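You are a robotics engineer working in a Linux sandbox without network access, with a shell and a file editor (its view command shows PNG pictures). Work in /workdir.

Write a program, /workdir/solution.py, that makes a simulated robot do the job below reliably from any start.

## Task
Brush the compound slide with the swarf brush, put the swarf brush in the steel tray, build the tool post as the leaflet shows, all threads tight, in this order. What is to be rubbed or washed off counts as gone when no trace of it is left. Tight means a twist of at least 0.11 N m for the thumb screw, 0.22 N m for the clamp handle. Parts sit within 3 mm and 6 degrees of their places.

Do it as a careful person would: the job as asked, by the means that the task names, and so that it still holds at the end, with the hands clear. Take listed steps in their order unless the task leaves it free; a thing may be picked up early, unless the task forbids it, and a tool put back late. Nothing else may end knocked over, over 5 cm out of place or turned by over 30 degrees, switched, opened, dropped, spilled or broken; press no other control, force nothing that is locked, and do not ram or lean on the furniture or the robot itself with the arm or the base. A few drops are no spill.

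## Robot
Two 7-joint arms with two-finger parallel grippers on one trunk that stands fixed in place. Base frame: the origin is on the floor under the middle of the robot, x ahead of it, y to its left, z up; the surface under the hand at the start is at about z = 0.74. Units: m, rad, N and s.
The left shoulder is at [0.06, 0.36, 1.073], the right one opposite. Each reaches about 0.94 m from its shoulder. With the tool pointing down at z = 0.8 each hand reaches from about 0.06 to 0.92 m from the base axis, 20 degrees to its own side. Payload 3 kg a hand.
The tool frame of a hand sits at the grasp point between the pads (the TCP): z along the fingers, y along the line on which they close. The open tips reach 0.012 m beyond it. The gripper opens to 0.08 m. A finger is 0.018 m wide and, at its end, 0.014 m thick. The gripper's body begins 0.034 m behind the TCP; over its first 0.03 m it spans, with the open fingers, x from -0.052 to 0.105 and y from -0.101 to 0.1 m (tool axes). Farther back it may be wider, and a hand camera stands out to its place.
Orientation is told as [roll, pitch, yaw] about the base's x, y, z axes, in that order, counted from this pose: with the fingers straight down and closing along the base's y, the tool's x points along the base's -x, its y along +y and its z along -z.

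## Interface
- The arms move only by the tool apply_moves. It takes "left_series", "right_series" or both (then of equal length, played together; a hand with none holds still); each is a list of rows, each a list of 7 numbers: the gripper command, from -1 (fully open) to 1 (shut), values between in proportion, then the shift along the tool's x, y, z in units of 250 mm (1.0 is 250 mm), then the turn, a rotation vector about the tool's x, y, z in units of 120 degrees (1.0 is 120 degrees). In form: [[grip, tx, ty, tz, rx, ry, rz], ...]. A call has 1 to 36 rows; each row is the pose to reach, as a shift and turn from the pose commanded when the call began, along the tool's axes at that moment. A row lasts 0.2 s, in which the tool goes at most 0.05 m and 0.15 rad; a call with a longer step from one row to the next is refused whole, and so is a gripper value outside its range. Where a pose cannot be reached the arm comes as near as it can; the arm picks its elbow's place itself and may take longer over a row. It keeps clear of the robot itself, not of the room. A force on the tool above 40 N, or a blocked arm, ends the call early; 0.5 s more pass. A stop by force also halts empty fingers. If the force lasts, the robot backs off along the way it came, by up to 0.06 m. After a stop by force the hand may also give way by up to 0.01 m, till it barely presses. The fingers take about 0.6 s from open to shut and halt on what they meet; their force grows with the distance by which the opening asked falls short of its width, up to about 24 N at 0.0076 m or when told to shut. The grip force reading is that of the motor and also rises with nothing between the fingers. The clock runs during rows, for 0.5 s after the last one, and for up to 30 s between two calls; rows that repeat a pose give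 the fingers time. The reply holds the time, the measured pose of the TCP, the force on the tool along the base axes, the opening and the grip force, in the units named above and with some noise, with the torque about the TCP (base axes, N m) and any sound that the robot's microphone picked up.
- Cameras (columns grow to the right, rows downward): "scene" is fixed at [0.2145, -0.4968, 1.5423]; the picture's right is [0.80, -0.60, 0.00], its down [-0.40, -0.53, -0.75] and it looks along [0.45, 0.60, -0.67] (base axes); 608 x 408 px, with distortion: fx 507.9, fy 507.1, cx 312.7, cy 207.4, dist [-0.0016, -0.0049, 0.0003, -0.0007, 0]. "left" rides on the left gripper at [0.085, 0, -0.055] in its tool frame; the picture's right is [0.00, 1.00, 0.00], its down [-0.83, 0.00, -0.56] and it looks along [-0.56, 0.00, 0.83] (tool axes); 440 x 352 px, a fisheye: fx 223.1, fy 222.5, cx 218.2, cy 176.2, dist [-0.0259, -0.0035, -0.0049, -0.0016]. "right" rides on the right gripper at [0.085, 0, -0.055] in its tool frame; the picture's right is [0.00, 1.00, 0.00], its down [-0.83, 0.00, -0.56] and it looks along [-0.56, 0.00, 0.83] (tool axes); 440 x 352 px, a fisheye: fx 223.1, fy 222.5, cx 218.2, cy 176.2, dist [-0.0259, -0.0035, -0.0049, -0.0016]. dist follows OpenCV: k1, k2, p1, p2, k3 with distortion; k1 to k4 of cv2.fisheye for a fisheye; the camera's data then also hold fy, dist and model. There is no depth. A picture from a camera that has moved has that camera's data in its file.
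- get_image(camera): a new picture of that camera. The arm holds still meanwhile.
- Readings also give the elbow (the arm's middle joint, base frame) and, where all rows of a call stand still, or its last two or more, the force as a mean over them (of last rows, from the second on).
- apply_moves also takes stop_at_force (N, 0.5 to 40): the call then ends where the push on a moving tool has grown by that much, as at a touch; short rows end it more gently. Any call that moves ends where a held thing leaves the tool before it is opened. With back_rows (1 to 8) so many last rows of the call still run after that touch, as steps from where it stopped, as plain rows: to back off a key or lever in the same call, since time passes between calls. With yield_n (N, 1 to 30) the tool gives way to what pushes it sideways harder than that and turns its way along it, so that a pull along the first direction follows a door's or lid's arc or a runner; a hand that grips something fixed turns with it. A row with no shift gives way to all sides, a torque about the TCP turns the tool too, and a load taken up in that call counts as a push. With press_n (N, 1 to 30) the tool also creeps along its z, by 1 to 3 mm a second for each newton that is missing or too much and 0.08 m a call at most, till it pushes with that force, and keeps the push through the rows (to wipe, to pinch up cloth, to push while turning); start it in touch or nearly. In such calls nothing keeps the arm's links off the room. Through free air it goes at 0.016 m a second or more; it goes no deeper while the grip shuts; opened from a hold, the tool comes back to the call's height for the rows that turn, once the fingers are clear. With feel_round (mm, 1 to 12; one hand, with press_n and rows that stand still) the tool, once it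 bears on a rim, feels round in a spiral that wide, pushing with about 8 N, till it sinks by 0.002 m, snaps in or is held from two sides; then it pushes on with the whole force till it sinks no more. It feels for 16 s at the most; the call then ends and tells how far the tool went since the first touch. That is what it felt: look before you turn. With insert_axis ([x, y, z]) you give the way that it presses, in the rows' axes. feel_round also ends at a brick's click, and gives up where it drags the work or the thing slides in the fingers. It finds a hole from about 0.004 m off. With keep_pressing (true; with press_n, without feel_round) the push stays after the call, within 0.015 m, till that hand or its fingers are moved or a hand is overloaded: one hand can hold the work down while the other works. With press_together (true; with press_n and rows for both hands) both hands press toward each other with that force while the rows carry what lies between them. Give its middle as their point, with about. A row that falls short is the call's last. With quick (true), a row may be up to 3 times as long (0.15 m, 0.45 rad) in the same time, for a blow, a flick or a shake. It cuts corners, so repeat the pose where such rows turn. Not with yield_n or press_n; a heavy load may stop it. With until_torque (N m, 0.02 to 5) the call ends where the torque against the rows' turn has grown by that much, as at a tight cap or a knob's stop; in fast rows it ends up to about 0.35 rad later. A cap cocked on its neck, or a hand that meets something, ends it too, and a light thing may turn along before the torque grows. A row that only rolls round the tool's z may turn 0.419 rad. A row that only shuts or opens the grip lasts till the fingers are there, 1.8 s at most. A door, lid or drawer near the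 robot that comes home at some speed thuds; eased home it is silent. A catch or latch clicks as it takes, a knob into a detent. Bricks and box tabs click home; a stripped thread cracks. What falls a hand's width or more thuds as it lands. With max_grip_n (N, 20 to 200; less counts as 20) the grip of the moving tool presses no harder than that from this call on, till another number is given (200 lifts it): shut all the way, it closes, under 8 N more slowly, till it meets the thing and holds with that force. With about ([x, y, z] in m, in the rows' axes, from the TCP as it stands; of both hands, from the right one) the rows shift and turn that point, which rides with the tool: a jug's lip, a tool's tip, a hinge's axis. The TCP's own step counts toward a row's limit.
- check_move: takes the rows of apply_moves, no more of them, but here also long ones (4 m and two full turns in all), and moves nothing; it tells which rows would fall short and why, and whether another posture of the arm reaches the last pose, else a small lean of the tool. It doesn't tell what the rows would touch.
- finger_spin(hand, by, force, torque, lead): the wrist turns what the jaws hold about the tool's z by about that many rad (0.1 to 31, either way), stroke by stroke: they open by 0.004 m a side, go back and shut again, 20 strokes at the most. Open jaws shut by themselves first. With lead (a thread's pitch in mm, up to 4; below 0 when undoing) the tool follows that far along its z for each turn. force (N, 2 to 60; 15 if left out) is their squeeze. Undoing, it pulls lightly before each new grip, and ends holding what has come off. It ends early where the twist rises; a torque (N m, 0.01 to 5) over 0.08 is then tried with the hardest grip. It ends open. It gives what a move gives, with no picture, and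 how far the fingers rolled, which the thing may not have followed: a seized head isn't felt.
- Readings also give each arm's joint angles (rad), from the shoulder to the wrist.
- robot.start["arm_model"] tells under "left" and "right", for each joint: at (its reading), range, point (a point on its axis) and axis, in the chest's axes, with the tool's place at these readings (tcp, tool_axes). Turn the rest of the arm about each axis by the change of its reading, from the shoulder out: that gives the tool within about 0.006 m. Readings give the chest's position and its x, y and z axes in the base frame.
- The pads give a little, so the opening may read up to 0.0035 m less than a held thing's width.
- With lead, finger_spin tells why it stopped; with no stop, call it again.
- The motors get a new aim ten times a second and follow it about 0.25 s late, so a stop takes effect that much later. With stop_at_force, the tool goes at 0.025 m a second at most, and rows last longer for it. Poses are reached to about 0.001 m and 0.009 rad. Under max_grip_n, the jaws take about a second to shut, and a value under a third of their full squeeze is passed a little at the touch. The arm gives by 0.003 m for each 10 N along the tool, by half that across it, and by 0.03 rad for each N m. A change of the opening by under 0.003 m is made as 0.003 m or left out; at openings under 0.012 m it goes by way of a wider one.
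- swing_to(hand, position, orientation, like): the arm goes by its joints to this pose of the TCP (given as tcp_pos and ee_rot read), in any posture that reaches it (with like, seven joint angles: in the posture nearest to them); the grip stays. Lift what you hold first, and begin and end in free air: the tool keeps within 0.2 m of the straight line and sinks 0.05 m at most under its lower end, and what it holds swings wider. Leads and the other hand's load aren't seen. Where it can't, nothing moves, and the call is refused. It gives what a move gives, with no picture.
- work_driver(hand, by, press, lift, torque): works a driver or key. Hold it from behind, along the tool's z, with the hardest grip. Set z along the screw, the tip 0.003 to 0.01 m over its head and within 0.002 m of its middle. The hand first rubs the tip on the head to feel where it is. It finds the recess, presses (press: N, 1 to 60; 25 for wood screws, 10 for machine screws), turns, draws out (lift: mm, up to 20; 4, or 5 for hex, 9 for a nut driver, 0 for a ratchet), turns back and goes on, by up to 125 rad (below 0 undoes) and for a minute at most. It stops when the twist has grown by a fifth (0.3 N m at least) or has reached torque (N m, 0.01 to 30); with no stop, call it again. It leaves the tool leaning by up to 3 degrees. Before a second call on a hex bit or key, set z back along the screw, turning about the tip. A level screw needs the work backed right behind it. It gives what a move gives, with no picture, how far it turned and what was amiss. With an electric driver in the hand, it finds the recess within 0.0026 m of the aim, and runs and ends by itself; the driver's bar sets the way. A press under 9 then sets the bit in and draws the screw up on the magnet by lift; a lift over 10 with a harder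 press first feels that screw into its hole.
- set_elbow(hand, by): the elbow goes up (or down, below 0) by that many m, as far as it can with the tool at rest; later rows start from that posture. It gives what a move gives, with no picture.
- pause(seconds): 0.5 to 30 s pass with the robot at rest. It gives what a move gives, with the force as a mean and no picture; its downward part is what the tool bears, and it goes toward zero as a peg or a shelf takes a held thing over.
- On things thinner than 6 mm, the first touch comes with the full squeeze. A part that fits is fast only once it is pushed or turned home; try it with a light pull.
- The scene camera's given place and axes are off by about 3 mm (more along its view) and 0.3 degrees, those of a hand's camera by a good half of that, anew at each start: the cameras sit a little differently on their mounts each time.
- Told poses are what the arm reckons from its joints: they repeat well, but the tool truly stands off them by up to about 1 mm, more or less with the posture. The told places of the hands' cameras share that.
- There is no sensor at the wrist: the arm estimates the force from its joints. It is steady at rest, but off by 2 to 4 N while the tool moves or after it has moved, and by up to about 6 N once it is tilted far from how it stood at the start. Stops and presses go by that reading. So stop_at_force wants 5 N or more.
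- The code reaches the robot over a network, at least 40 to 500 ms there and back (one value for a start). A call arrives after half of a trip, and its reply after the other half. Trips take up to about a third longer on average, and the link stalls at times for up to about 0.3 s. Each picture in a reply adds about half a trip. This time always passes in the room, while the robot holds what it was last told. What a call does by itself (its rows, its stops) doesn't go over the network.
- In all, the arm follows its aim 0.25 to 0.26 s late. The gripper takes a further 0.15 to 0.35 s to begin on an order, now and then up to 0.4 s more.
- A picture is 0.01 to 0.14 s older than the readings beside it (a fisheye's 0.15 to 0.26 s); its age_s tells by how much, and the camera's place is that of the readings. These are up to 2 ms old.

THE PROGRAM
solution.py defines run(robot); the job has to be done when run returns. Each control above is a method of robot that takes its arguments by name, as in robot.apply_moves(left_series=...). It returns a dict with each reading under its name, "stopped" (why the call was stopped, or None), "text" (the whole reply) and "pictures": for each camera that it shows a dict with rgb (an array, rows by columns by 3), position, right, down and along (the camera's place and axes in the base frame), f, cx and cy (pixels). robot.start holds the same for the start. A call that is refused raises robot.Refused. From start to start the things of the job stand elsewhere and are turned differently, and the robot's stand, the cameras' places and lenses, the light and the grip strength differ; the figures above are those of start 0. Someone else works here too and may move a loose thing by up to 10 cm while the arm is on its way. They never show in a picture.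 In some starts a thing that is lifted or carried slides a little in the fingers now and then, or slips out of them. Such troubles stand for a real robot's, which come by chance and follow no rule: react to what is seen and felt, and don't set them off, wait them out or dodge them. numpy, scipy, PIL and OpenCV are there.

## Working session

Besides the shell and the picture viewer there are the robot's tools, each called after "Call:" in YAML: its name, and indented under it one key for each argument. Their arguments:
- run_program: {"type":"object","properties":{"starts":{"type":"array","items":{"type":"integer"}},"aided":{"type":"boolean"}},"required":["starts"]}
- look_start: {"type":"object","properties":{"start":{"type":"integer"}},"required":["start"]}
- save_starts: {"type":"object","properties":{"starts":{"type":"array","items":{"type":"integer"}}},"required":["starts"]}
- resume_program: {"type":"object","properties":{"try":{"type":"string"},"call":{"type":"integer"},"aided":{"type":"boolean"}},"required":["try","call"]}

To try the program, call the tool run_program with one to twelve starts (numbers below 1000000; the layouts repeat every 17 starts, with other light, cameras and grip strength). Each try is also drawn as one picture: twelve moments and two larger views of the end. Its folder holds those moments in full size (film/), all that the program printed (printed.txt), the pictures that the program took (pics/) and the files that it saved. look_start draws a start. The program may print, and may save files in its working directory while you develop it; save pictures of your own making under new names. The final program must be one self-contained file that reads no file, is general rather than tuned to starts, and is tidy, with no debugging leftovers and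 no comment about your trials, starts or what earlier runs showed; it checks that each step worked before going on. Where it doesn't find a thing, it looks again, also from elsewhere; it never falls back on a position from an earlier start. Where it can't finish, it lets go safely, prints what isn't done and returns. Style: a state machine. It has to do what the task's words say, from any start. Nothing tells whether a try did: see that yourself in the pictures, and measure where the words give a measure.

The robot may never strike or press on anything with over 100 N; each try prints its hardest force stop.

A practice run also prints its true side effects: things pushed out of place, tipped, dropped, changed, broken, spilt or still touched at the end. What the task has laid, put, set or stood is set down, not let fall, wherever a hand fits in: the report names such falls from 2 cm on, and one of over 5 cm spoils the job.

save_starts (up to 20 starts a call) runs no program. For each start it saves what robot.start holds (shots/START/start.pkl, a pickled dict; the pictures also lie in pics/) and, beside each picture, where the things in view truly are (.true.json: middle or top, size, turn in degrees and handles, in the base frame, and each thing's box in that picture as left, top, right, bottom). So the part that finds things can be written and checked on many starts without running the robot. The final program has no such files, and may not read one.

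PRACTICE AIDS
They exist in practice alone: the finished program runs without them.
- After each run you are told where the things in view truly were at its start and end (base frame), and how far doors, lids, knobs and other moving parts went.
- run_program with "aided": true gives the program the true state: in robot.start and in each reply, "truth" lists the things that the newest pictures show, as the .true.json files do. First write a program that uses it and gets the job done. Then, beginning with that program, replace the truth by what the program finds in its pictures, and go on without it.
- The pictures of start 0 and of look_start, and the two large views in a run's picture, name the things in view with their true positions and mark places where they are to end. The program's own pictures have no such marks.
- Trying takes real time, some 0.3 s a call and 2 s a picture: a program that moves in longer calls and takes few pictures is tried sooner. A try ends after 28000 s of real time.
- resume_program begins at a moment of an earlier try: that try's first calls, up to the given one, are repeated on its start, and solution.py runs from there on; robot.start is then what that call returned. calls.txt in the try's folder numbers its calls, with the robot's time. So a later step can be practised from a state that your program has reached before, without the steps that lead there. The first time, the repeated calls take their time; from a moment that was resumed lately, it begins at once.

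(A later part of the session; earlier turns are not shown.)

```bash
cd /workdir; cat src/g*.py src/h*.py
```

```text
# ---------------------------------------------------------------- the arms

TOUCH = 6.5


def pose_of(position, axes):
    pose = shift(*np.array(position) * 1000)
    pose[:3, :3] = Rotation.from_matrix(np.transpose(axes)).as_matrix()
    return pose


class Chain:
    """An arm's joints, to tell beforehand what it reaches and where its wrist will be."""

    def __init__(self, model, chest):
        self.at, (self.low, self.high) = np.array(model['at']), np.array(model['range']).T
        self.points = apply(chest, np.array(model['point']) * 1000)
        self.axes = unit(np.array(model['axis'])) @ chest[:3, :3].T
        self.tool = chest @ pose_of(model['tcp'], model['tool_axes'])

    def forward(self, joints):
        """For each row of joint angles: the tool's pose, and the points and axes of the joints."""
        turned, moved, points, axes = np.tile(np.eye(3), (len(joints), 1, 1)), 0, [], []
        for point, axis, angle in zip(self.points, self.axes, (joints - self.at).T[:, :, None, None]):
            points.append(turned @ point + moved)
            axes.append(turned @ axis)
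            cross = np.cross(np.eye(3), axis)
            turned = turned @ (np.eye(3) + np.sin(angle) * cross + (1 - np.cos(angle)) * (cross @ cross))
            moved = points[-1] - turned @ point
        poses = np.tile(np.eye(4), (len(joints), 1, 1))
        poses[:, :3, :3], poses[:, :3, 3] = turned, moved
        return poses @ self.tool, np.stack(points, 1), np.stack(axes, 1)

    def solve(self, poses):
        """Joint angles with the elbow up for each pose, and their strain: 0 at ease, infinite out of reach."""
        def bearing(vectors):
            return np.arctan2(vectors[..., 1], vectors[..., 0])

        joints = np.tile(self.at * (1, 0, 0, 0, 0, 0, 1) + (0, 0.8, 0, 1.3, 0, 1.0, 0), (len(poses), 1))
        swing = bearing(poses[:, :3, 3] - self.points[0]) - bearing(self.tool[:3, 3] - self.points[0])
        roll = bearing(poses[:, :2, 0] + poses[:, 1::-1, 1] * (-1, 1)) - bearing(self.tool[:3, 0])
        joints[:, 0] += swing * self.axes[0, 2]
        joints[:, 6] += (roll - swing) * self.axes[6, 2]
        for elbow_play in [0] * 6 + [0.4] * 8:
            reached, points, axes = self.forward(joints)
            turning = np.cross(reached[:, :3, :3], poses[:, :3, :3], axis=1).sum(2) / 2
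            error, play = np.c_[(poses - reached)[:, :3, 3] / 300, turning], np.array([1, 1, elbow_play, 1, 1, 1, 1])
            slopes = np.dstack([np.cross(axes, reached[:, None, :3, 3] - points) / 300, axes]) * play[:, None]
            stiffness = slopes @ np.swapaxes(slopes, 1, 2) + 3e-4 * np.eye(7)
            step = np.linalg.solve(stiffness, slopes @ error[..., None])[..., 0] * play
            joints += step / np.maximum(np.abs(step).max(1, keepdims=True) / 0.5, 1)
            joints[:, 3] = np.maximum(joints[:, 3], 0.58)
        middle = (self.low[6] + self.high[6]) / 2
        joints[:, 6] = (joints[:, 6] - middle + np.pi) % (2 * np.pi) + middle - np.pi
        room = np.minimum(joints - self.low, self.high - joints).min(1)
        strain = np.maximum(0.6 - room, 0) * 1.5 + np.maximum(0.95 - joints[:, 3], 0) * 5
        return joints, np.where((norm(error) < 0.002) & (room > 0.15), strain, np.inf)

    def wrist_points(self, joints):
        """Points round the underside of the wrist and the forearm."""
        _, points, axes = self.forward(joints)
        elbow, wrist, flange = points[:, 3], points[:, 4], points[:, 6]
        behind = flange + axes[:, 6] * dot(wrist - flange, axes[:, 6])[:, None]
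        middles = np.stack([behind, wrist, 0.75 * wrist + 0.25 * elbow, (wrist + elbow) / 2], 1)
        shell = np.vstack([-UP] + [circle(1, 0.55) * np.sin(slope) - UP * np.cos(slope) for slope in (0.6, 1.1)])
        return (middles[:, :, None] + 62 * shell).reshape(len(joints), -1, 3)


def between(start, end, stride):
    """Poses after start up to end, at most a stride and a slight turn apart."""
    step = step_between(start, end)
    count = int(max(norm(step[:3]) / stride, norm(step[3:]) / 0.12)) + 1
    return [nudged(start, step * (i + 1) / count) for i in range(count)]


class Arm:
    """One arm with its readings, its camera and the thing that it holds."""

    def __init__(self, robot, side):
        self.robot, self.side, start = robot, side, robot.start
        self.chain = Chain(start['arm_model'][side], pose_of(start['chest position'], start['chest axes']))
        self.lens = Lens(start['pictures'][side])
        self.offset, self.pads = np.eye(4), np.zeros(3)
        self.load = self.grasped = self.hold = self.width = self.square = self.aim = None
        self.read(start)
        self.asked = min(self.opening, WIDE_OPEN)
        self.mount = inv(self.told) @ self.view(start['pictures'][side]).told

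    def read(self, reply):
        position, angles, self.joints, self.force, self.torque, opening = (
            np.array(reply[f'{self.side}_{name}'])
            for name in ('tcp_pos', 'ee_rot', 'joint angles', 'force', 'wrist_torque', 'opening'))
        self.told = pose_of(position, (Rotation.from_euler('xyz', angles).as_matrix() * (-1, 1, -1)).T)
        self.opening, self.stopped, self.text = float(opening) * 1000, reply['stopped'], reply['text']
        if self.aim is None or self.stopped or 'is now the measured' in self.text or 'out of reach' in self.text:
            self.aim = self.told
        if self.load:
            self.load.pose = self.pose @ self.hold

    @property
    def pose(self):
        """Where the fingers truly are."""
        return self.told @ self.offset

    def view(self, picture=None):
        picture = picture or self.robot.get_image(camera=self.side)['pictures'][self.side]
        return View(picture, self.lens, Thing(hand_kind(self.opening), self.pose))

    def play(self, poses, openings=(), **options):
        """Go through the poses and any openings, one to a row; tell whether nothing stopped the arm.

        Rows count from the commanded pose, which is reckoned along and drawn toward the readings in free moves.
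        """
        poses, openings = list(poses), iter(openings)
        while poses:
            rows, start = [], self.aim
            while poses and len(rows) < 36:
                step = step_between(np.eye(4), inv(start) @ poses[0] @ inv(self.offset))
                if rows and norm(step[3:]) > 2.9:
                    break
                self.asked = next(openings, self.asked)
                rows.append([1 - 2 * self.asked / WIDE_OPEN, *step[:3] / 250, *step[3:] / np.radians(120)])
                self.aim = poses.pop(0) @ inv(self.offset)
            try:
                self.read(self.robot.apply_moves(**{f'{self.side}_series': np.array(rows).tolist()}, **options))
            except self.robot.Refused as refusal:
                self.aim = start
                raise Setback(f'a move was refused: {refusal}') from refusal
            if self.stopped or poses and 'out of reach' in self.text:
                return False
        if not options:
            lag = step_between(self.aim, self.told)
            trace('   lag', lag) if norm(lag[:3]) > 2.5 else None
            self.aim = nudged(self.aim, lag * np.repeat([1 - 1.2 / max(norm(lag[:3]), 1.7), 0.3], 3))
        return True

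    def short_of(self, pose):
        return norm((self.pose - pose)[:3, 3])

    def follow(self, poses, slack=4, openings=()):
        """Go through the poses, and make sure of ending within the slack of the last."""
        free = self.play(poses, openings)
        if free and slack < self.short_of(poses[-1]) < 20:
            free = self.play(self.path(poses[-1:]))
        if not free or self.short_of(poses[-1]) > slack:
            raise Setback(f'the {self.side} arm was held up: {self.stopped or "it fell short"}')

    def path(self, corners, stride=35):
        """The poses that go straight from corner to corner and come to rest."""
        poses = [self.pose]
        for corner in corners:
            poses += between(poses[-1], corner, stride) + [corner]
        return poses[1:] + poses[-1:]

    def move(self, *corners, stride=35, slack=4):
        self.follow(self.path(corners, stride), slack)

    def feel(self, goal, stride, force=TOUCH):
        """Go slowly toward the goal, but stop at a touch; tell whether there was none."""
        return self.play(self.path([goal], stride), stop_at_force=force)

    def rest(self, rows=3, **options):
        self.play([self.aim @ self.offset] * rows, **options)

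    def set_opening(self, opening):
        self.asked = float(np.clip(opening, 0, WIDE_OPEN))
        self.rest(2)

    def holds(self, width):
        """Whether the shut fingers stand as they do on a thing of this width, which dents the pads a little."""
        return width - 3.5 < self.opening < width + 0.3

    def points(self):
        """Points all round the hand and its load, in the tool frame."""
        points = [BODY_POINTS, finger_points(min(self.opening, self.asked), max(self.opening, self.asked))]
        if self.load:
            points.append(apply(self.hold, self.load.kind.skin[0][thinned(len(self.load.kind.skin[0]), 200)]))
        return np.vstack(points)

    def clear_heights(self, poses, terrain):
        """The height for each pose from which on hand and load pass well over everything."""
        points = apply(poses, self.points())
        return poses[..., 2, 3] + (terrain.height(points, 12) - points[..., 2]).max(-1) + 14

    def raised(self, pose, terrain, least=0):
        """The pose raised by the least given, and further if it takes that to be clear of everything."""
        return shift(z=max(self.clear_heights(pose, terrain) - pose[2, 3], least)) @ pose

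    def vantage(self, points, terrain):
        """A pose, tilted as the hand is now, from which its camera sees the points well past fingers and load."""
        middle, eye = points.mean(0), self.mount[:3, 3]
        aim = point_in(self.pose @ self.mount, 150 * UP)
        places = spread_over(range(-120, 121, 20), range(-120, 121, 20), 0, range(-90, 91, 45))
        poses = shift(*middle) @ places @ shift(*-aim) @ self.pose
        poses[:, 2, 3] = np.maximum(poses[:, 2, 3], self.clear_heights(poses, terrain))
        rays = apply(inv(poses), points) - eye
        pixels = self.lens.project(rays @ self.mount[:3, :3])
        shown = sample(self.lens.usable.astype(np.float32), pixels + 0.1 * (pixels - self.lens.centre)) > 0.99
        for shape in hand_kind(self.opening).shapes + Thing(self.load.kind, self.hold).shapes():
            near, far = replace(shape, half=shape.half + 4).span(eye, unit(rays))
            shown &= (near > far) | (far < 0)
        back = point_in(poses, eye)[:, None] - points
        for way in (10, 20, 30, 45, 60):
            passing = points + way * unit(back)
            shown &= terrain.height(passing) < passing[..., 2]
        merit = shown.mean(1) ** 6 * (150 / norm(rays) * np.sqrt(np.clip(unit(back)[..., 2], 0, 0.8))).mean(1)
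        return poses[np.argmax(merit - 0.1 * self.chain.solve(poses)[1])]

    def mind_elbow(self, terrain):
        """Bring the elbow back up, high above the bench, if it has wandered far aside."""
        pose = shift(z=70) @ self.raised(self.pose, terrain)
        told = pose @ inv(self.offset)
        (joints,), (strain,) = self.chain.solve(told[None])
        if abs(joints[2] - self.joints[2]) < 0.6 or np.isinf(strain):
            return
        self.move(pose, slack=40)
        angles = Rotation.from_matrix(told[:3, :3] * (-1, 1, -1)).as_euler('xyz')
        trace('elbow', self.joints, joints)
        with suppress(self.robot.Refused):
            self.read(self.robot.swing_to(hand=self.side, position=(told[:3, 3] / 1000).tolist(),
                                          orientation=angles.tolist(), like=joints.tolist()))
            self.aim = self.told
            trace('swung', self.joints, self.short_of(pose))

    def travel(self, goal, terrain, slack=4):
        """Up, over and down to the goal, turning the way round that the joints allow."""
        self.mind_elbow(terrain)
        (joints,), _ = self.chain.solve(goal[None])
        shares = np.linspace(0, 1, 61)[:, None]
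        path = self.chain.forward(self.joints + shares * (joints - self.joints))[0]
        path[:, :3, 3] = self.pose[:3, 3] + shares * (goal - self.pose)[:3, 3]
        path[0], path[-1] = self.pose, goal
        path[:, 2, 3] = np.maximum(path[:, 2, 3], self.clear_heights(path, terrain).max())
        steps = np.array([step_between(*pair) for pair in zip(path, path[1:])])
        rows = np.r_[0, np.maximum(norm(steps[:, :3]) / 40, norm(steps[:, 3:]) / 0.13).cumsum()]
        marks = np.interp(np.linspace(0, rows[-1], int(rows[-1]) + 2)[1:], rows, np.arange(61)).clip(0, 59.999)
        over = [nudged(path[int(mark)], steps[int(mark)] * (mark % 1)) for mark in marks]
        up, down = between(self.pose, path[0], 25), between(path[-1], goal, 30)
        self.follow(up + up[-1:] + over + over[-1:] + down + [goal] * 2, slack)


# ---------------------------------------------------------------- choosing grasps and ways

@dataclass
class Pinch:
    """Two opposite faces to hold a thing by, along the y of this pose; half is their size along x and z."""
    pose: np.ndarray
    width: float
    half: tuple
    cost: float = 0.0


TOOL_PINCHES = [Pinch(shift(x), 12, (7, 6)) for x in (-44, 0, 43)]
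PINCHES = {
    BRUSH: [Pinch(shift(-28), 17.8, (12, 4.5)), Pinch(shift(-56), 17.8, (6, 4.5), 2), Pinch(shift(-84), 20, (6, 4.5), 3),
            Pinch(shift(30), 38, (10, 6.5), 4)],
    PIN: [Pinch(shift(), 8, (0, 10)), Pinch(turn('x', 90), 21, (3, 3), 3)],
    SLEEVE: [Pinch(shift(), 20, (0, 20)), Pinch(turn('x', 90), 42, (9, 9), 3)],
    TURRET: [Pinch(shift(z=14), 58, (28, 7))],
    RED_TOOL: TOOL_PINCHES,
    BLUE_TOOL: TOOL_PINCHES,
    SCREW: [Pinch(shift(), 18, (0, 5.5)), Pinch(shift(z=-19), 7.5, (0, 12), 3),
            Pinch(shift(z=-15) @ turn('y', -80.2) @ turn('z', 90), 44, (3, 3), 4)],
    WASHER: [Pinch(shift(), 26, (1, 2))],
    COLLAR: [Pinch(shift(), 24, (0, 7)), Pinch(turn('x', 90), 14, (9, 9), 3)],
    HANDLE: [Pinch(turn('z', angle), 28, (0, 17), abs(angle) / 150) for angle in (0, 35, -35, 65, -65, 90)]
    + [Pinch(turn('x', 90), 36, (10, 10), 3)],
}
SLANTS = (5, 12, 20, 30, 37, 45, 52, 60, 75, 90, 105, 120, 135, 150, 165)
DEPTHS = (0, 3, 5.5, 7.5, 9, 10.5, 12, 13.5, 15, 16.5)
SPINS = np.array([turn('z', -angle) for angle in range(0, 360, 15)])


@dataclass
class Grasps:
    """Poses of the hand in a thing's frame, the widths that it meets there, and how poor each hold is."""
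    poses: np.ndarray
    widths: np.ndarray
    costs: np.ndarray


def pinch_grasps(kind, pinch, awkward):
    along = pinch.pose[2, 2] > 0.5
    slants = [0] + [side * slant for slant in SLANTS for side in (-1, 1) if slant <= 90 or kind is SCREW and along]
    rolls = (0,) if kind.repeat <= 180 and along else (0, 180)
    aims = np.array([turn('y', 180 - slant) @ turn('z', roll) for slant in slants for roll in rolls])
    anchors = np.array([shift(z=z) for z in ticks(pinch.half[1], 9)])
    asides, depths = ((-6, -3, 0, 3, 6), DEPTHS) if awkward else ((0,), DEPTHS[:7])
    offsets = np.array([shift(aside, 0, -depth) for aside in asides for depth in depths])
    poses = (anchors[:, None, None] @ aims[:, None] @ offsets).reshape(-1, 4, 4)
    patch = np.array([(x, 0, z) for x in ticks(pinch.half[0], 1.5) for z in ticks(pinch.half[1], 0.5)])
    on_pad = apply(inv(poses), patch)[..., ::2] - PAD_MIDDLE
    touching = (np.abs(on_pad) < PAD_HALF - 0.8).all(2)[..., None]
    middle = (on_pad * touching).sum(1) / (touching.sum(1) + 1e-9)
    extent = np.sqrt(12 * ((on_pad - middle[:, None]) ** 2 * touching).sum((1, 2)) / (touching.sum((1, 2)) + 1e-9))
    costs = pinch.cost + 3 * np.maximum(1 - extent / 10, 0) + 0.5 * (norm(middle) / 8) ** 2
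    least = 1.9 if kind is WASHER else 2.9
    poses, costs = pinch.pose @ poses[extent > least], costs[extent > least]
    points = apply(inv(poses), kind.skin[0][thinned(len(kind.skin[0]), 300)])
    points = np.concatenate([points, points + 14 * UP], 1)
    clear = np.min([shape.distance(points).min(1) for shape in hand_kind(pinch.width + 5).shapes], 0) > 1
    return poses[clear], np.full(clear.sum(), float(pinch.width)), costs[clear]


@cache
def grasps_of(kind, awkward=False):
    """The usual holds on a kind of thing, or a choice that also has those with just an edge of the pads."""
    columns = [np.concatenate(parts) for parts in zip(*(pinch_grasps(kind, pinch, awkward) for pinch in PINCHES[kind]))]
    kept = np.sort(np.random.default_rng(0).permutation(len(columns[0]))[:4500])
    return Grasps(*(column[kept] for column in columns))


def symmetries(kind):
    """The turns that leave a thing as it is."""
    spins = SPINS[::int(kind.repeat // 15) or 1]
    return np.concatenate([spins, spins @ turn('x', 180)]) if kind in REVERSIBLE else spins


def alike(kind, poses):
    """For each pair of poses: whether a thing lies the same way in both."""
    axes = poses[:, :3, 2] if kind.repeat == 0 else poses[:, :3, :3].reshape(-1, 9)
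    return norm(axes[:, None] - axes) < 0.01


@dataclass(eq=False)
class Place:
    """Poses in another thing's frame, all as good as each other, where a thing is or may go.

    The hand has to fit in at the shifts in reaches as well. The thing comes down shifted aside, and may catch at
    the heights in catches; where it is keyed, it takes a turn to get past the last of them. Where it is threaded,
    the hand should be able to turn on through the following poses. A bare place takes a thing however it is
    held. Then is where the thing goes next, with the same hold if that can be.
    """
    anchor: Thing
    poses: np.ndarray
    catches: tuple = ()
    reaches: tuple = ()
    aside: tuple = (0, 0, 0)
    keyed: bool = False
    threaded: bool = False
    bare: bool = False
    then: 'Place' = None


def room_for(points, terrain, margins, gaps):
    """For each set of points: the widest margin within which all tops stay the matching gap below them."""
    room, left = np.zeros(len(points)), np.arange(len(points))
    for margin, gap in zip(margins, gaps):
        left = left[(points[left, :, 2] - terrain.height(points[left], margin)).min(1) > gap]
        room[left] = margin
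    return room


def appraise(hands, widths, terrain, arms):
    """For poses of the hand: their cost for each arm, the fingers' room, and the angle of each arm's last joint."""
    tilt, sideways = angle_between(hands[:, :3, 2], -UP), np.degrees(np.arcsin(np.abs(hands[:, 2, 1]).clip(0, 1)))
    cost = np.where((tilt < 68) & (sideways < 32), (tilt / 45) ** 2 + (sideways / 18) ** 2, np.inf)
    room = np.zeros(len(hands))
    for width in np.unique(widths):
        some = np.flatnonzero(np.isfinite(cost) & (widths == width))
        points = apply(hands[some], finger_points(width, width + 5))
        room[some] = room_for(points, terrain, (1, 2, 4, 7), [-0.5] * 4)
        cost[some] += np.interp(room[some], (1, 2, 4, 7), (2.5, 1, 0.3, 0), left=np.inf)
        cost[some] += np.interp((points[..., 2] - terrain.height(points, 1)).min(1), (0, 1, 3), (1.5, 0.5, 0))
    for some in np.array_split(np.flatnonzero(np.isfinite(cost)), len(hands) // 3000 + 1):
        clear = room_for(apply(hands[some], BODY_POINTS), terrain, (2, 7), (2, 6))
        cost[some] += np.interp(clear, (2, 7), (1.5, 0), left=np.inf)
    some = np.flatnonzero(np.isfinite(cost))
    costs, rolls = np.full((len(arms), len(hands)), np.inf), np.zeros((len(arms), len(hands)))
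    for i, arm in enumerate(arms if len(some) else []):
        joints, strain = arm.chain.solve(hands[some])
        clear = room_for(arm.chain.wrist_points(joints), terrain, [12], [5]) > 0
        costs[i, some], rolls[i, some] = np.where(clear, cost[some] + strain, np.inf), joints[:, 6]
    return costs, room, rolls


class Table:
    """The cost of having the hand at a place, by arm, grasp and pose of the place.

    With a skew the hand is turned off by that angle about the vertical, and closing it turns the thing after it.
    """

    def __init__(self, place, grasps, terrain, arms, skew=0):
        self.hands = place.anchor.pose @ place.poses @ grasps.poses[:, None]
        self.hands[..., :3, :3] = turn('z', skew)[:3, :3] @ self.hands[..., :3, :3]
        shape = self.hands.shape[:2]
        widths, self.costs = np.repeat(grasps.widths + abs(skew) / 2, shape[1]), 0
        for reach in dict.fromkeys((*place.reaches, place.aside, (0, 0, 0))):
            hands = shift(*place.anchor.pose[:3, :3] @ reach) @ self.hands
            costs, room, rolls = appraise(hands.reshape(-1, 4, 4), widths, terrain, arms)
            self.costs = np.maximum(self.costs, costs.reshape(-1, *shape) + abs(skew) / 8)
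        self.openings = np.minimum(widths + 4 + room * 1.3, WIDE_OPEN).reshape(shape)
        self.rolls, self.runs = rolls.reshape(-1, *shape), np.zeros(self.costs.shape, int)
        if place.threaded:
            self.weigh_runs()

    def weigh_runs(self):
        """Count how many poses on the hand can turn from each, and favour the long runs."""
        going, worst = np.isfinite(self.costs), self.costs
        for ahead in range(1, 13):
            later, jump = np.roll(self.costs, -ahead, 2), np.roll(self.rolls, -ahead, 2) - np.roll(self.rolls, 1 - ahead, 2)
            going = going & (later < self.costs + 1.6) & (np.abs(jump) < 1)
            self.runs, worst = self.runs + going, np.where(going, np.maximum(worst, later), worst)
        self.costs = np.where(self.runs > 1, worst + 12 / (self.runs + 1), np.inf)


def cheapest(costs):
    index = np.unravel_index(np.argmin(costs), costs.shape)
    return costs[index], index


@dataclass
class Pick:
    """The arm, the pose and the opening to come with; the thing's pose in the hand and its width afterwards."""
    arm: Arm
    hand: np.ndarray
    opening: float
    hold: np.ndarray
    width: float


@dataclass
class Drop:
    """The place and its pose to put a thing at, and the opening to let go with.

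    The hand may be stopped short of it by the lift, and can turn the thing on from there by the run.
    """
    route: 'Route'
    place: Place
    local: np.ndarray
    opening: float
    lift: float
    run: float

    @property
    def pose(self):
        return self.place.anchor.pose @ self.local


class Route:
    """The ways for a thing to its goal, directly or by setting it down at stops and taking it anew."""
    HOP, GOOD_ENOUGH = 3.0, 4.0
    LIFTS = (0, 2, 5, 10, 16)

    def __init__(self, kind, goal, stops, terrain, arms, doubt):
        self.kind, self.goal, self.stops, self.terrain, self.arms = kind, goal, stops, terrain, arms
        self.doubt = doubt
        self.consider(grasps_of(kind))

    def consider(self, grasps):
        self.grasps, self.flaws = grasps, grasps.costs + self.doubt(len(self.arms), len(grasps.costs))
        self.arrival = self.table(self.goal).costs.min(2)
        if self.goal.then:
            self.arrival += np.minimum(self.table(self.goal.then).costs.min(2), self.HOP)
        vars(self).pop('onward', None)

    def table(self, place):
        return Table(place, self.grasps, self.terrain, self.arms)

    @cached_property
    def onward(self):
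        """The least cost to the goal by arm and grasp, and for each stop that of going on from each of its poses."""
        tables = {stop: self.table(stop).costs for stop in self.stops}
        ahead, onward = self.arrival, {}
        for _ in range(3):
            for stop, costs in tables.items():
                leaving = (costs + (self.flaws + ahead)[..., None]).min((0, 1)) + self.HOP + 1.5 * stop.bare
                onward[stop] = np.where(alike(self.kind, stop.poses), leaving, np.inf).min(1)
            ahead = np.min([ahead] + [(costs + onward[stop]).min(2) for stop, costs in tables.items()], 0)
        return ahead, onward

    def pick(self, thing):
        """The best way to take the thing."""
        offers = []
        for skew in (0, 15, -15, 30, -30) if thing.kind.repeat == 0 else (0,):
            table = Table(Place(thing, symmetries(thing.kind)), self.grasps, self.terrain, self.arms, skew)
            costs = table.costs + self.flaws[..., None]
            for i, arm in enumerate(self.arms):
                costs[i] += 0.1 * np.abs(table.rolls[i] - arm.joints[6])
            cost, index = cheapest(costs + self.arrival[..., None])
            if not cost < costs.min() + self.GOOD_ENOUGH:
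                cost, index = cheapest(costs + self.onward[0][..., None])
            offers.append((cost, index, table))
            if np.isfinite(cost) and costs[index] < self.GOOD_ENOUGH:
                break
        cost, (arm, grasp, variant), table = min(offers, key=lambda offer: offer[0])
        cramped = np.isinf(cost) or table.costs[arm, grasp, variant] > self.GOOD_ENOUGH
        if cramped and self.grasps is grasps_of(self.kind):
            self.consider(grasps_of(self.kind, awkward=True))
            return self.pick(thing)
        if np.isinf(cost):
            raise Hemmed(thing, self.goal)
        trace('pick', thing.kind.name, self.arms[arm].side, 'cost', cost, 'at pick', table.costs[arm, grasp, variant], 'flaw', self.flaws[arm, grasp], 'arrival', self.arrival[arm, grasp], 'tilt', angle_between(table.hands[grasp, variant][:3, 2], -UP), 'grasp', self.grasps.poses[grasp][:3, 3], self.grasps.poses[grasp][:3, 2], self.grasps.widths[grasp], table.openings[grasp, variant])
        return Pick(self.arms[arm], table.hands[grasp, variant], table.openings[grasp, variant],
                    inv(self.grasps.poses[grasp]), self.grasps.widths[grasp])

    def drop(self, arm):
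        """Where this arm, with the hold that it has, does best to put the thing."""
        grasp = Grasps(inv(arm.hold)[None], np.array([arm.width]), np.zeros(1))

        def offer(place, onward, lift):
            raised = replace(place, poses=shift(z=lift) @ place.poses)
            table = Table(raised, grasp, self.terrain, [arm])
            cost, index = cheapest(table.costs + onward + lift + 0.1 * np.abs(table.rolls - arm.joints[6]))
            return cost, Drop(self, place, place.poses[index[2]], table.openings[index[1:]], lift, 15 * table.runs[index])

        offers = [offer(self.goal, 0, lift) for lift in self.LIFTS[:2 if self.goal.catches else None] if arm.square]
        if min((cost for cost, _ in offers), default=np.inf) > self.GOOD_ENOUGH + 2:
            offers += [offer(stop, np.minimum(onward, 50), lift) for stop, onward in self.onward[1].items()
                       for lift in self.LIFTS if arm.square or stop.bare]
        cost, drop = min(offers, key=lambda offer: offer[0], default=(np.inf, None))
        if np.isinf(cost):
            raise Setback(f'no place is found to put the {arm.load.kind.name}')
        trace('drop', 'goal' if drop.place is self.goal else 'stop', cost, drop.pose[:3, 3], 'tilt', angle_between((drop.pose @ inv(arm.hold))[:3, 2], -UP), 'run', drop.run, 'lift', drop.lift)
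        return drop
```

```bash
cd /workdir; cat src/i*.py src/j*.py
```

```text
# ---------------------------------------------------------------- what is known of the bench

TIERS = ([TRAY, SLIDE, BRUSH, RED_TOOL, BLUE_TOOL], [TURRET], [HANDLE], [SLEEVE, WASHER, COLLAR, PIN] + [SCREW] * 4)
SWARF = np.array([-63.0, 0, 0])
BRUSH_TIP, BRUSH_SLOPE, BRUSH_DIP, DIPS = (98, 0, -6), 30, 13, (0, 0, 3, 6, 9, 9)
STROKES = [(lane, way) for lane, way in zip((0, 0, -9, -9, 9, 9, 0, 0), (25, -25) * 4)]


@dataclass(eq=False)
class Seat:
    """Where a part belongs, in the frame of the thing that carries it, and how it gets there.

    A threaded part stops short of its seat, and takes about so many turns to reach the twist (N m) that it needs.
    Clamps is the kind of part that can no longer be shifted once this one is on.
    """
    kind: Kind
    carrier: Kind
    pose: np.ndarray
    catches: tuple = ()
    aside: float = 0.0
    short: float = 0.0
    turns: float = 0.0
    twist: float = 0.0
    clamps: Kind = None


SEATS = [
    Seat(PIN, SLIDE, shift(*PIN_HOLE, -2), (12.5,)),
    Seat(SLEEVE, SLIDE, shift(z=20.5), (70.5,)),
    Seat(TURRET, SLIDE, shift(z=21), (70.5, 41, 8.5)),
    Seat(RED_TOOL, TURRET, shift(-22.5, 0, -4) @ turn('z', 90), aside=-18),
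    Seat(BLUE_TOOL, TURRET, shift(22.5, 0, -4) @ turn('z', -90), aside=18),
    *(Seat(SCREW, TURRET, shift(*at, 37.7), (14,), short=5, turns=4, twist=0.11, clamps=tool)
      for at, tool in zip(SCREW_HOLES, (BLUE_TOOL, RED_TOOL, None, None))),
    Seat(WASHER, SLIDE, shift(z=44), (25.5,), short=3, clamps=TURRET),
    Seat(COLLAR, SLIDE, shift(z=53), (24.5,)),
    Seat(HANDLE, SLIDE, shift(z=78), (3.6,), short=7.4, turns=4, twist=0.22),
]


class Bench:
    """The board, the leaflet and the loose things; fitted holds the parts that sit in their seats."""

    def __init__(self, board, leaflet):
        self.board, self.leaflet = board, leaflet
        self.things, self.fitted = [], {}

    def the(self, kind):
        thing = next((thing for thing in self.things if thing.kind is kind), None)
        if thing is None:
            raise Setback(f'the {kind.name} is not found')
        return thing

    def spare(self, kind):
        return [thing for thing in self.things if thing.kind is kind and thing not in self.fitted.values()]

    def scene(self, *without):
        fixed = [self.board, Thing(TABLE, self.board.pose), self.leaflet]
        return fixed + [thing for thing in self.things if thing not in without]

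    def terrain(self, *without):
        return Terrain(self.board.place, self.scene(*without))

    def seat_pose(self, seat):
        return self.the(seat.carrier).pose @ seat.pose

    def in_tray(self, brush):
        points = apply(inv(self.the(TRAY).pose) @ brush.pose, BRUSH.skin[0])
        return np.all(np.abs(points) < (136, 37, 26))

    def group(self, carrier):
        """A thing with all the parts that are fitted to it."""
        parts = [part for seat, part in self.fitted.items() if seat.carrier is carrier.kind]
        return [carrier] + [thing for part in parts for thing in self.group(part)]

    def whole(self, carrier):
        """A thing and the parts that are fitted to it, as one."""
        group = self.group(carrier)
        if len(group) == 1:
            return Thing(carrier.kind, carrier.pose)
        shapes = [shape.moved(inv(carrier.pose)) for thing in group for shape in thing.shapes()]
        return Thing(Kind(carrier.kind.name, shapes, 4), carrier.pose)

    def move(self, carrier, pose):
        change = pose @ inv(carrier.pose)
        for thing in self.group(carrier):
            thing.pose = change @ thing.pose

    def goal(self, seat):
        """The place for a part to be let down to, which for a threaded one is where the thread begins."""
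        turns = SPINS if seat.twist else symmetries(seat.kind)
        poses = shift(z=seat.short) @ seat.pose @ turns
        return Place(self.the(seat.carrier), poses, seat.catches, aside=(seat.aside, 0, 0),
                     keyed=seat.kind is TURRET, threaded=seat.kind is HANDLE)

    def sweep(self, terrain):
        """The place of the brush in the middle of the swarf, in each heading that keeps its strokes off all else."""
        slide, corners = self.the(SLIDE), tuple((x, y, -DIPS[-1]) for x, y in STROKES[2:6])
        poses = shift(*SWARF - BRUSH_DIP * UP) @ SPINS @ turn('y', BRUSH_SLOPE) @ inv(shift(*BRUSH_TIP))
        points = np.concatenate([apply(slide.pose @ shift(*corner) @ poses, BRUSH.skin[0]) for corner in corners], 1)
        clear = room_for(points + DIPS[-1] * UP, terrain, [7], [-BRUSH_DIP - 2]) > 0
        return Place(slide, poses[clear & (np.abs(poses[:, 0, 0]) < 0.3)], reaches=corners, then=self.tray_place())

    def tray_place(self):
        return Place(self.the(TRAY), shift(z=11) @ SPINS[::12])

    def stands(self, thing):
        """The free holes and pegs for a thing."""
        others = [other.place for other in self.things if other is not thing]
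        catches = {SCREW: (15,), PIN: (7.5,), WASHER: (), HANDLE: (8,)}.get(thing.kind, (8,))
        return [Place(self.board, stand @ (SPINS if thing.kind is HANDLE else symmetries(thing.kind)), catches)
                for stand in STANDS.get(thing.kind, [])
                if all(norm(point_in(self.board.pose, stand[:3, 3]) - other) > 24 for other in others)]

    def bare_spots(self, terrain):
        """The barest spot on either half of the board, in the board's frame."""
        spots = np.dstack([*np.mgrid[-140:141:4.0, -360:361:4.0], np.zeros((71, 181))])
        bare = np.abs(terrain.height(apply(self.board.pose, spots), 2) - self.board.place[2]) < 1
        room = 4 * ndimage.distance_transform_edt(np.pad(bare, 1))[1:-1, 1:-1]
        merit = np.minimum(room, 55) - 0.15 * np.maximum(spots[..., 0], 0) - 0.03 * np.abs(spots[..., 1])
        return [spots[half][merit[half].argmax()] for half in (spots[..., 1] > 0, spots[..., 1] < 0)]

    def clearings(self, kind, terrain):
        """Places for a thing to rest on the bare spots."""
        places = []
        for spot, rest in itertools.product(self.bare_spots(terrain), kind.rests or LYING):
            rolls = SPINS[:1] if rest in (0, 180, *LYING) else SPINS[::12]
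            poses = np.concatenate(SPINS[:, None] @ tilted(rest) @ rolls)
            lowest = apply(poses[0], kind.creases[:, 0])[:, 2].min()
            poses = shift(*spot - lowest * UP) @ poses
            poses = poses[room_for(apply(self.board.pose @ poses, kind.skin[0]), terrain, [7], [-1.5]) > 0]
            if len(poses) and rest != 180:
                places.append(Place(self.board, poses, bare=True))
        return places

    def stops(self, thing, terrain):
        return self.stands(thing) + self.clearings(thing.kind, terrain)


# ---------------------------------------------------------------- keeping the bench up to date from pictures

TOOL_PLAY = (3, 3, 1, 0.01, 0.02, 0.05)
SEAT_PLAY = {RED_TOOL: TOOL_PLAY, BLUE_TOOL: TOOL_PLAY, TURRET: (1, 1, 2, 0.02, 0.02, 0.05)}


def find_bench(views):
    """The board and the leaflet, roughly, from pictures taken high above the table."""
    face = block((-140, 140), (-360, 285), (-15, 0), 'board')
    poses = spread_over(range(600, 900, 14), range(-350, 350, 14), 755, range(-16, 17, 4))
    pose, contrast = best_rectangle(views, (1, 1, -2), face, poses)
    board = Thing(BOARD, pose)
    outlined = fit({board: LEVEL, **{view.lens: MOUNT for view in views}}, views, [], (10, 6, 3))
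    trace('board', board.place, heading(board.pose), contrast, outlined)
    if contrast < 8:
        raise Setback('the board is not found')
    poses = board.pose @ spread_over(range(150, 300, 12), range(-300, 300, 12), -15, range(-20, 21, 4))
    leaflet = Thing(LEAFLET, best_rectangle(views, (0, 0, 1), LEAFLET.shapes[0], poses)[0])
    fit({leaflet: LEVEL * 2}, views, [board], (10, 6, 3))
    return Bench(board, leaflet)


def calibrate(bench, views, arms):
    """Find how the cameras sit on their mounts, from what is known to lie level, and the fingers before them."""
    slack = {thing: LEVEL for thing in [bench.board, bench.leaflet] + bench.spare(SLIDE)}
    fit({**slack, **{arm.lens: MOUNT * 1.5 for arm in arms}}, views, bench.scene(), (5, 3, 2) if bench.things else (8, 5, 3, 2))
    for arm in arms:
        offsets = []
        for view in (view for view in views if view.lens is arm.lens):
            told = view.hand.pose @ inv(arm.offset)
            pads, hand = Thing(PADS, told), view.hand
            view.hand = Thing(Kind('hand', HOUSING), told)
            fit({pads: pivoting(pads, told, (1, 1.5, 0.7, 0.001, 0.001, 0.001))}, [view], [])
            view.hand = hand
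            offsets.append(point_in(inv(told), pads.place))
        arm.pads = np.median(offsets, 0)
        trace('calibration', arm.side, step_between(np.eye(4), arm.lens.pose) * np.repeat([1, 57.3], 3), 'pads', arm.pads, np.std(offsets, 0))


def confirm(bench, thing, views):
    """Fit a thing anew near where it was; tell whether the views still show it there."""
    whole, others = bench.whole(thing), bench.group(thing)
    scene = bench.scene(*others)
    for view in views:
        view.expect(scene)
    if support(whole.kind, whole.pose[None], views)[1][0] < 0.01 * norm(whole.kind.skin[1]).sum():
        return True
    if thing in bench.fitted.values():
        offers = [Thing(whole.kind, whole.pose @ turn('z', angle)) for angle in (0, -4, 4)]
        merits = [fit({offer: LEVEL * (0.12, 0.12, 1, 1, 1, 0.15)}, views, scene) for offer in offers]
        outlined, whole = max(merits), offers[np.argmax(merits)]
    elif thing.kind in (SLIDE, TRAY):
        outlined = fit({whole: LEVEL * (0.3, 0.3, 1, 1, 1, 0.1)}, views, scene)
    else:
        outlined = refine(whole, views, scene, bench.terrain(*others), (8, 5, 3, 2))[0]
    share = coloured(whole, views)[1]
    trace('confirm', thing.kind.name, outlined, share, step_between(thing.pose, whole.pose) * np.repeat([1, 57.3], 3))
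    seen('confirm', views, [whole], scene)
    if outlined + 0.3 * max(share, -0.6) < (0.55 if len(views) > 1 else 0.45) or outlined < 0.35:
        return False
    bench.move(thing, whole.pose)
    return True


def find_things(bench, views, arms):
    """Keep what the views bear out, and search them for all that is missing."""
    for thing in [thing for thing in bench.things if thing not in bench.fitted.values()]:
        if confirm(bench, thing, nearest_views(views, thing.place + 8 * UP, 4)):
            continue
        if len(bench.group(thing)) == 1:
            bench.things.remove(thing)
            continue
        for whole in search([bench.whole(thing).kind], views, bench.scene(*bench.group(thing))):
            bench.move(thing, whole.pose)
    for any_look, tier in [(False, tier) for tier in TIERS] + [(True, sum(TIERS, []))]:
        missing = list((Counter(tier) - Counter(thing.kind for thing in bench.things)).elements())
        if missing:
            bench.things += search(missing, views, bench.scene(), any_look)
        if SLIDE in missing and not bench.fitted:
            calibrate(bench, views, arms)
    trace('found', len(bench.things), 'missing', [kind.name for kind in Counter(sum(TIERS, [])) - Counter(thing.kind for thing in bench.things)])


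def check_hold(bench, arm, view):
    """Find how the load lies between the pads: as it was grasped, unless the view speaks clearly for a slip."""
    load, pads, scene = arm.load, arm.pose @ shift(z=4), bench.scene(arm.load)
    grasped = Thing(load.kind, arm.pose @ arm.grasped)
    view.expect(scene)

    def in_sight(thing):
        return len(find_edges(view, thing, scene + [thing], 2).points)

    def tried(pose, spreads, reaches):
        thing = Thing(load.kind, pose)
        outlined = fit({thing: pivoting(thing, pads, spreads)}, [view], scene, reaches)
        slip = step_between(pads, thing.pose @ inv(grasped.pose) @ pads)
        merit = (outlined - 0.35 + 0.3 * coloured(thing, [view])[1]) * min(in_sight(thing) / (in_sight(grasped) + 1), 1)
        return merit - 0.012 * norm(slip[:3]) - 0.25 * norm(slip[3:]), thing.pose

    slides = [pads @ shift(x, 0, z) @ turn('y', angle) @ inv(pads) @ grasped.pose
              for x in (-10, -5, 0, 5, 10) for z in (-4, 0, 4, 8) for angle in range(-42, 43, 6)]
    gained, shown = support(load.kind, np.array(slides), [view], 3)
    starts = [grasped.pose, load.pose] + [slides[i] for i in np.argsort(-gained / (shown + shown.mean() + 1e-6))[:3]]
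    kept = tried(grasped.pose, (0.3, 0.3, 0.3, 0.005, 0.005, 0.005), (3, 2))
    slid = max((tried(pose, (2, 0.3, 2, 0.01, 0.12, 0.01), (8, 5, 3, 2)) for pose in starts), key=lambda offer: offer[0])
    moved = norm(apply(slid[1] - grasped.pose, load.kind.skin[0])).max()
    load.pose = (slid if slid[0] > kept[0] + 0.15 and moved > 2 else kept)[1]
    trace('hold', load.kind.name, 'kept', kept[0], 'slid', slid[0], step_between(np.eye(4), inv(pads) @ slid[1] @ inv(grasped.pose) @ pads)[[0, 2, 4]] * (1, 1, 57.3), 'SLID' if load.pose is slid[1] else '', 'opening', arm.opening)
    seen('hold', [view], [load], scene)
    arm.hold = inv(arm.pose) @ load.pose


def misfit(bench, part, seated, views):
    """Fit a part that should sit at one of these poses; tell how far off it is, where 1 is just allowed."""
    scene, whole = bench.scene(*bench.group(part)), bench.whole(part)
    for view in views:
        view.expect(scene)
    spreads = SEAT_PLAY.get(part.kind, (0.5, 0.5, 2, 0.02, 0.02, 0.05))

    def tried(pose, angle):
        found = Thing(whole.kind, pose @ turn('z', angle))
        return fit({found: pivoting(found, pose, spreads)}, views, scene, (8, 5, 3, 2)), found, pose

    offers = itertools.starmap(tried, itertools.product(seated, (0, -4, 4) if part.kind in SEAT_PLAY else (0,)))
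    outlined, found, pose = max(offers, key=lambda offer: offer[0])
    off = step_between(pose, found.pose)
    trace('seat', part.kind.name, outlined, coloured(found, views)[1], off * np.repeat([1, 57.3], 3))
    seen('seat', views, [found], scene)
    if outlined < 0.35:
        return np.inf
    bench.move(part, nudged(pose, off * (1, 1, 0, 0, 0, 1)))
    return max(norm(off[:3]) / 3, np.degrees(norm(off[3:])) / 6)


def swarf_grain(slide, view):
    """The fine light and dark pattern on the part of the slide where the swarf lies, zero where it is hidden."""
    xs, ys = np.mgrid[-46:46:0.7, -40:40:0.7]
    points = apply(slide.pose, SWARF + np.dstack([xs, ys, 0 * xs]))
    pixels = view.project(points)
    shown = sample(view.depth, pixels) > norm(points - view.eye) - 5
    inside = ndimage.binary_erosion(shown, iterations=4) & (np.abs(xs) < 36) & (np.abs(ys) < 30.5)
    light = np.log(sample(view.rgb, pixels).mean(2) + 10) * inside
    fine, coarse = (ndimage.gaussian_filter(light, width) / (ndimage.gaussian_filter(1.0 * inside, width) + 1e-6)
                    for width in (0.8, 2.4))
    swarfed(light, (fine - coarse) * inside)
    return (fine - coarse) * inside


def swarf_left(first, now):
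    """The share of its first pattern that is left in the worst quarter of the swarf; what is hidden counts as left."""
    both = (first != 0) & (now != 0)
    quarters = [(xs, ys) for xs in (slice(66), slice(66, None)) for ys in (slice(57), slice(57, None))]
    shares = [(first * now)[part].sum() / (first * first * both)[part].sum() if both[part].sum() > 300 else 1.0
              for part in quarters if np.count_nonzero(first[part]) > 600]
    trace('swarf left', np.array(shares), [int(both[part].sum()) for part in quarters])
    return max(shares, default=1.0)
```

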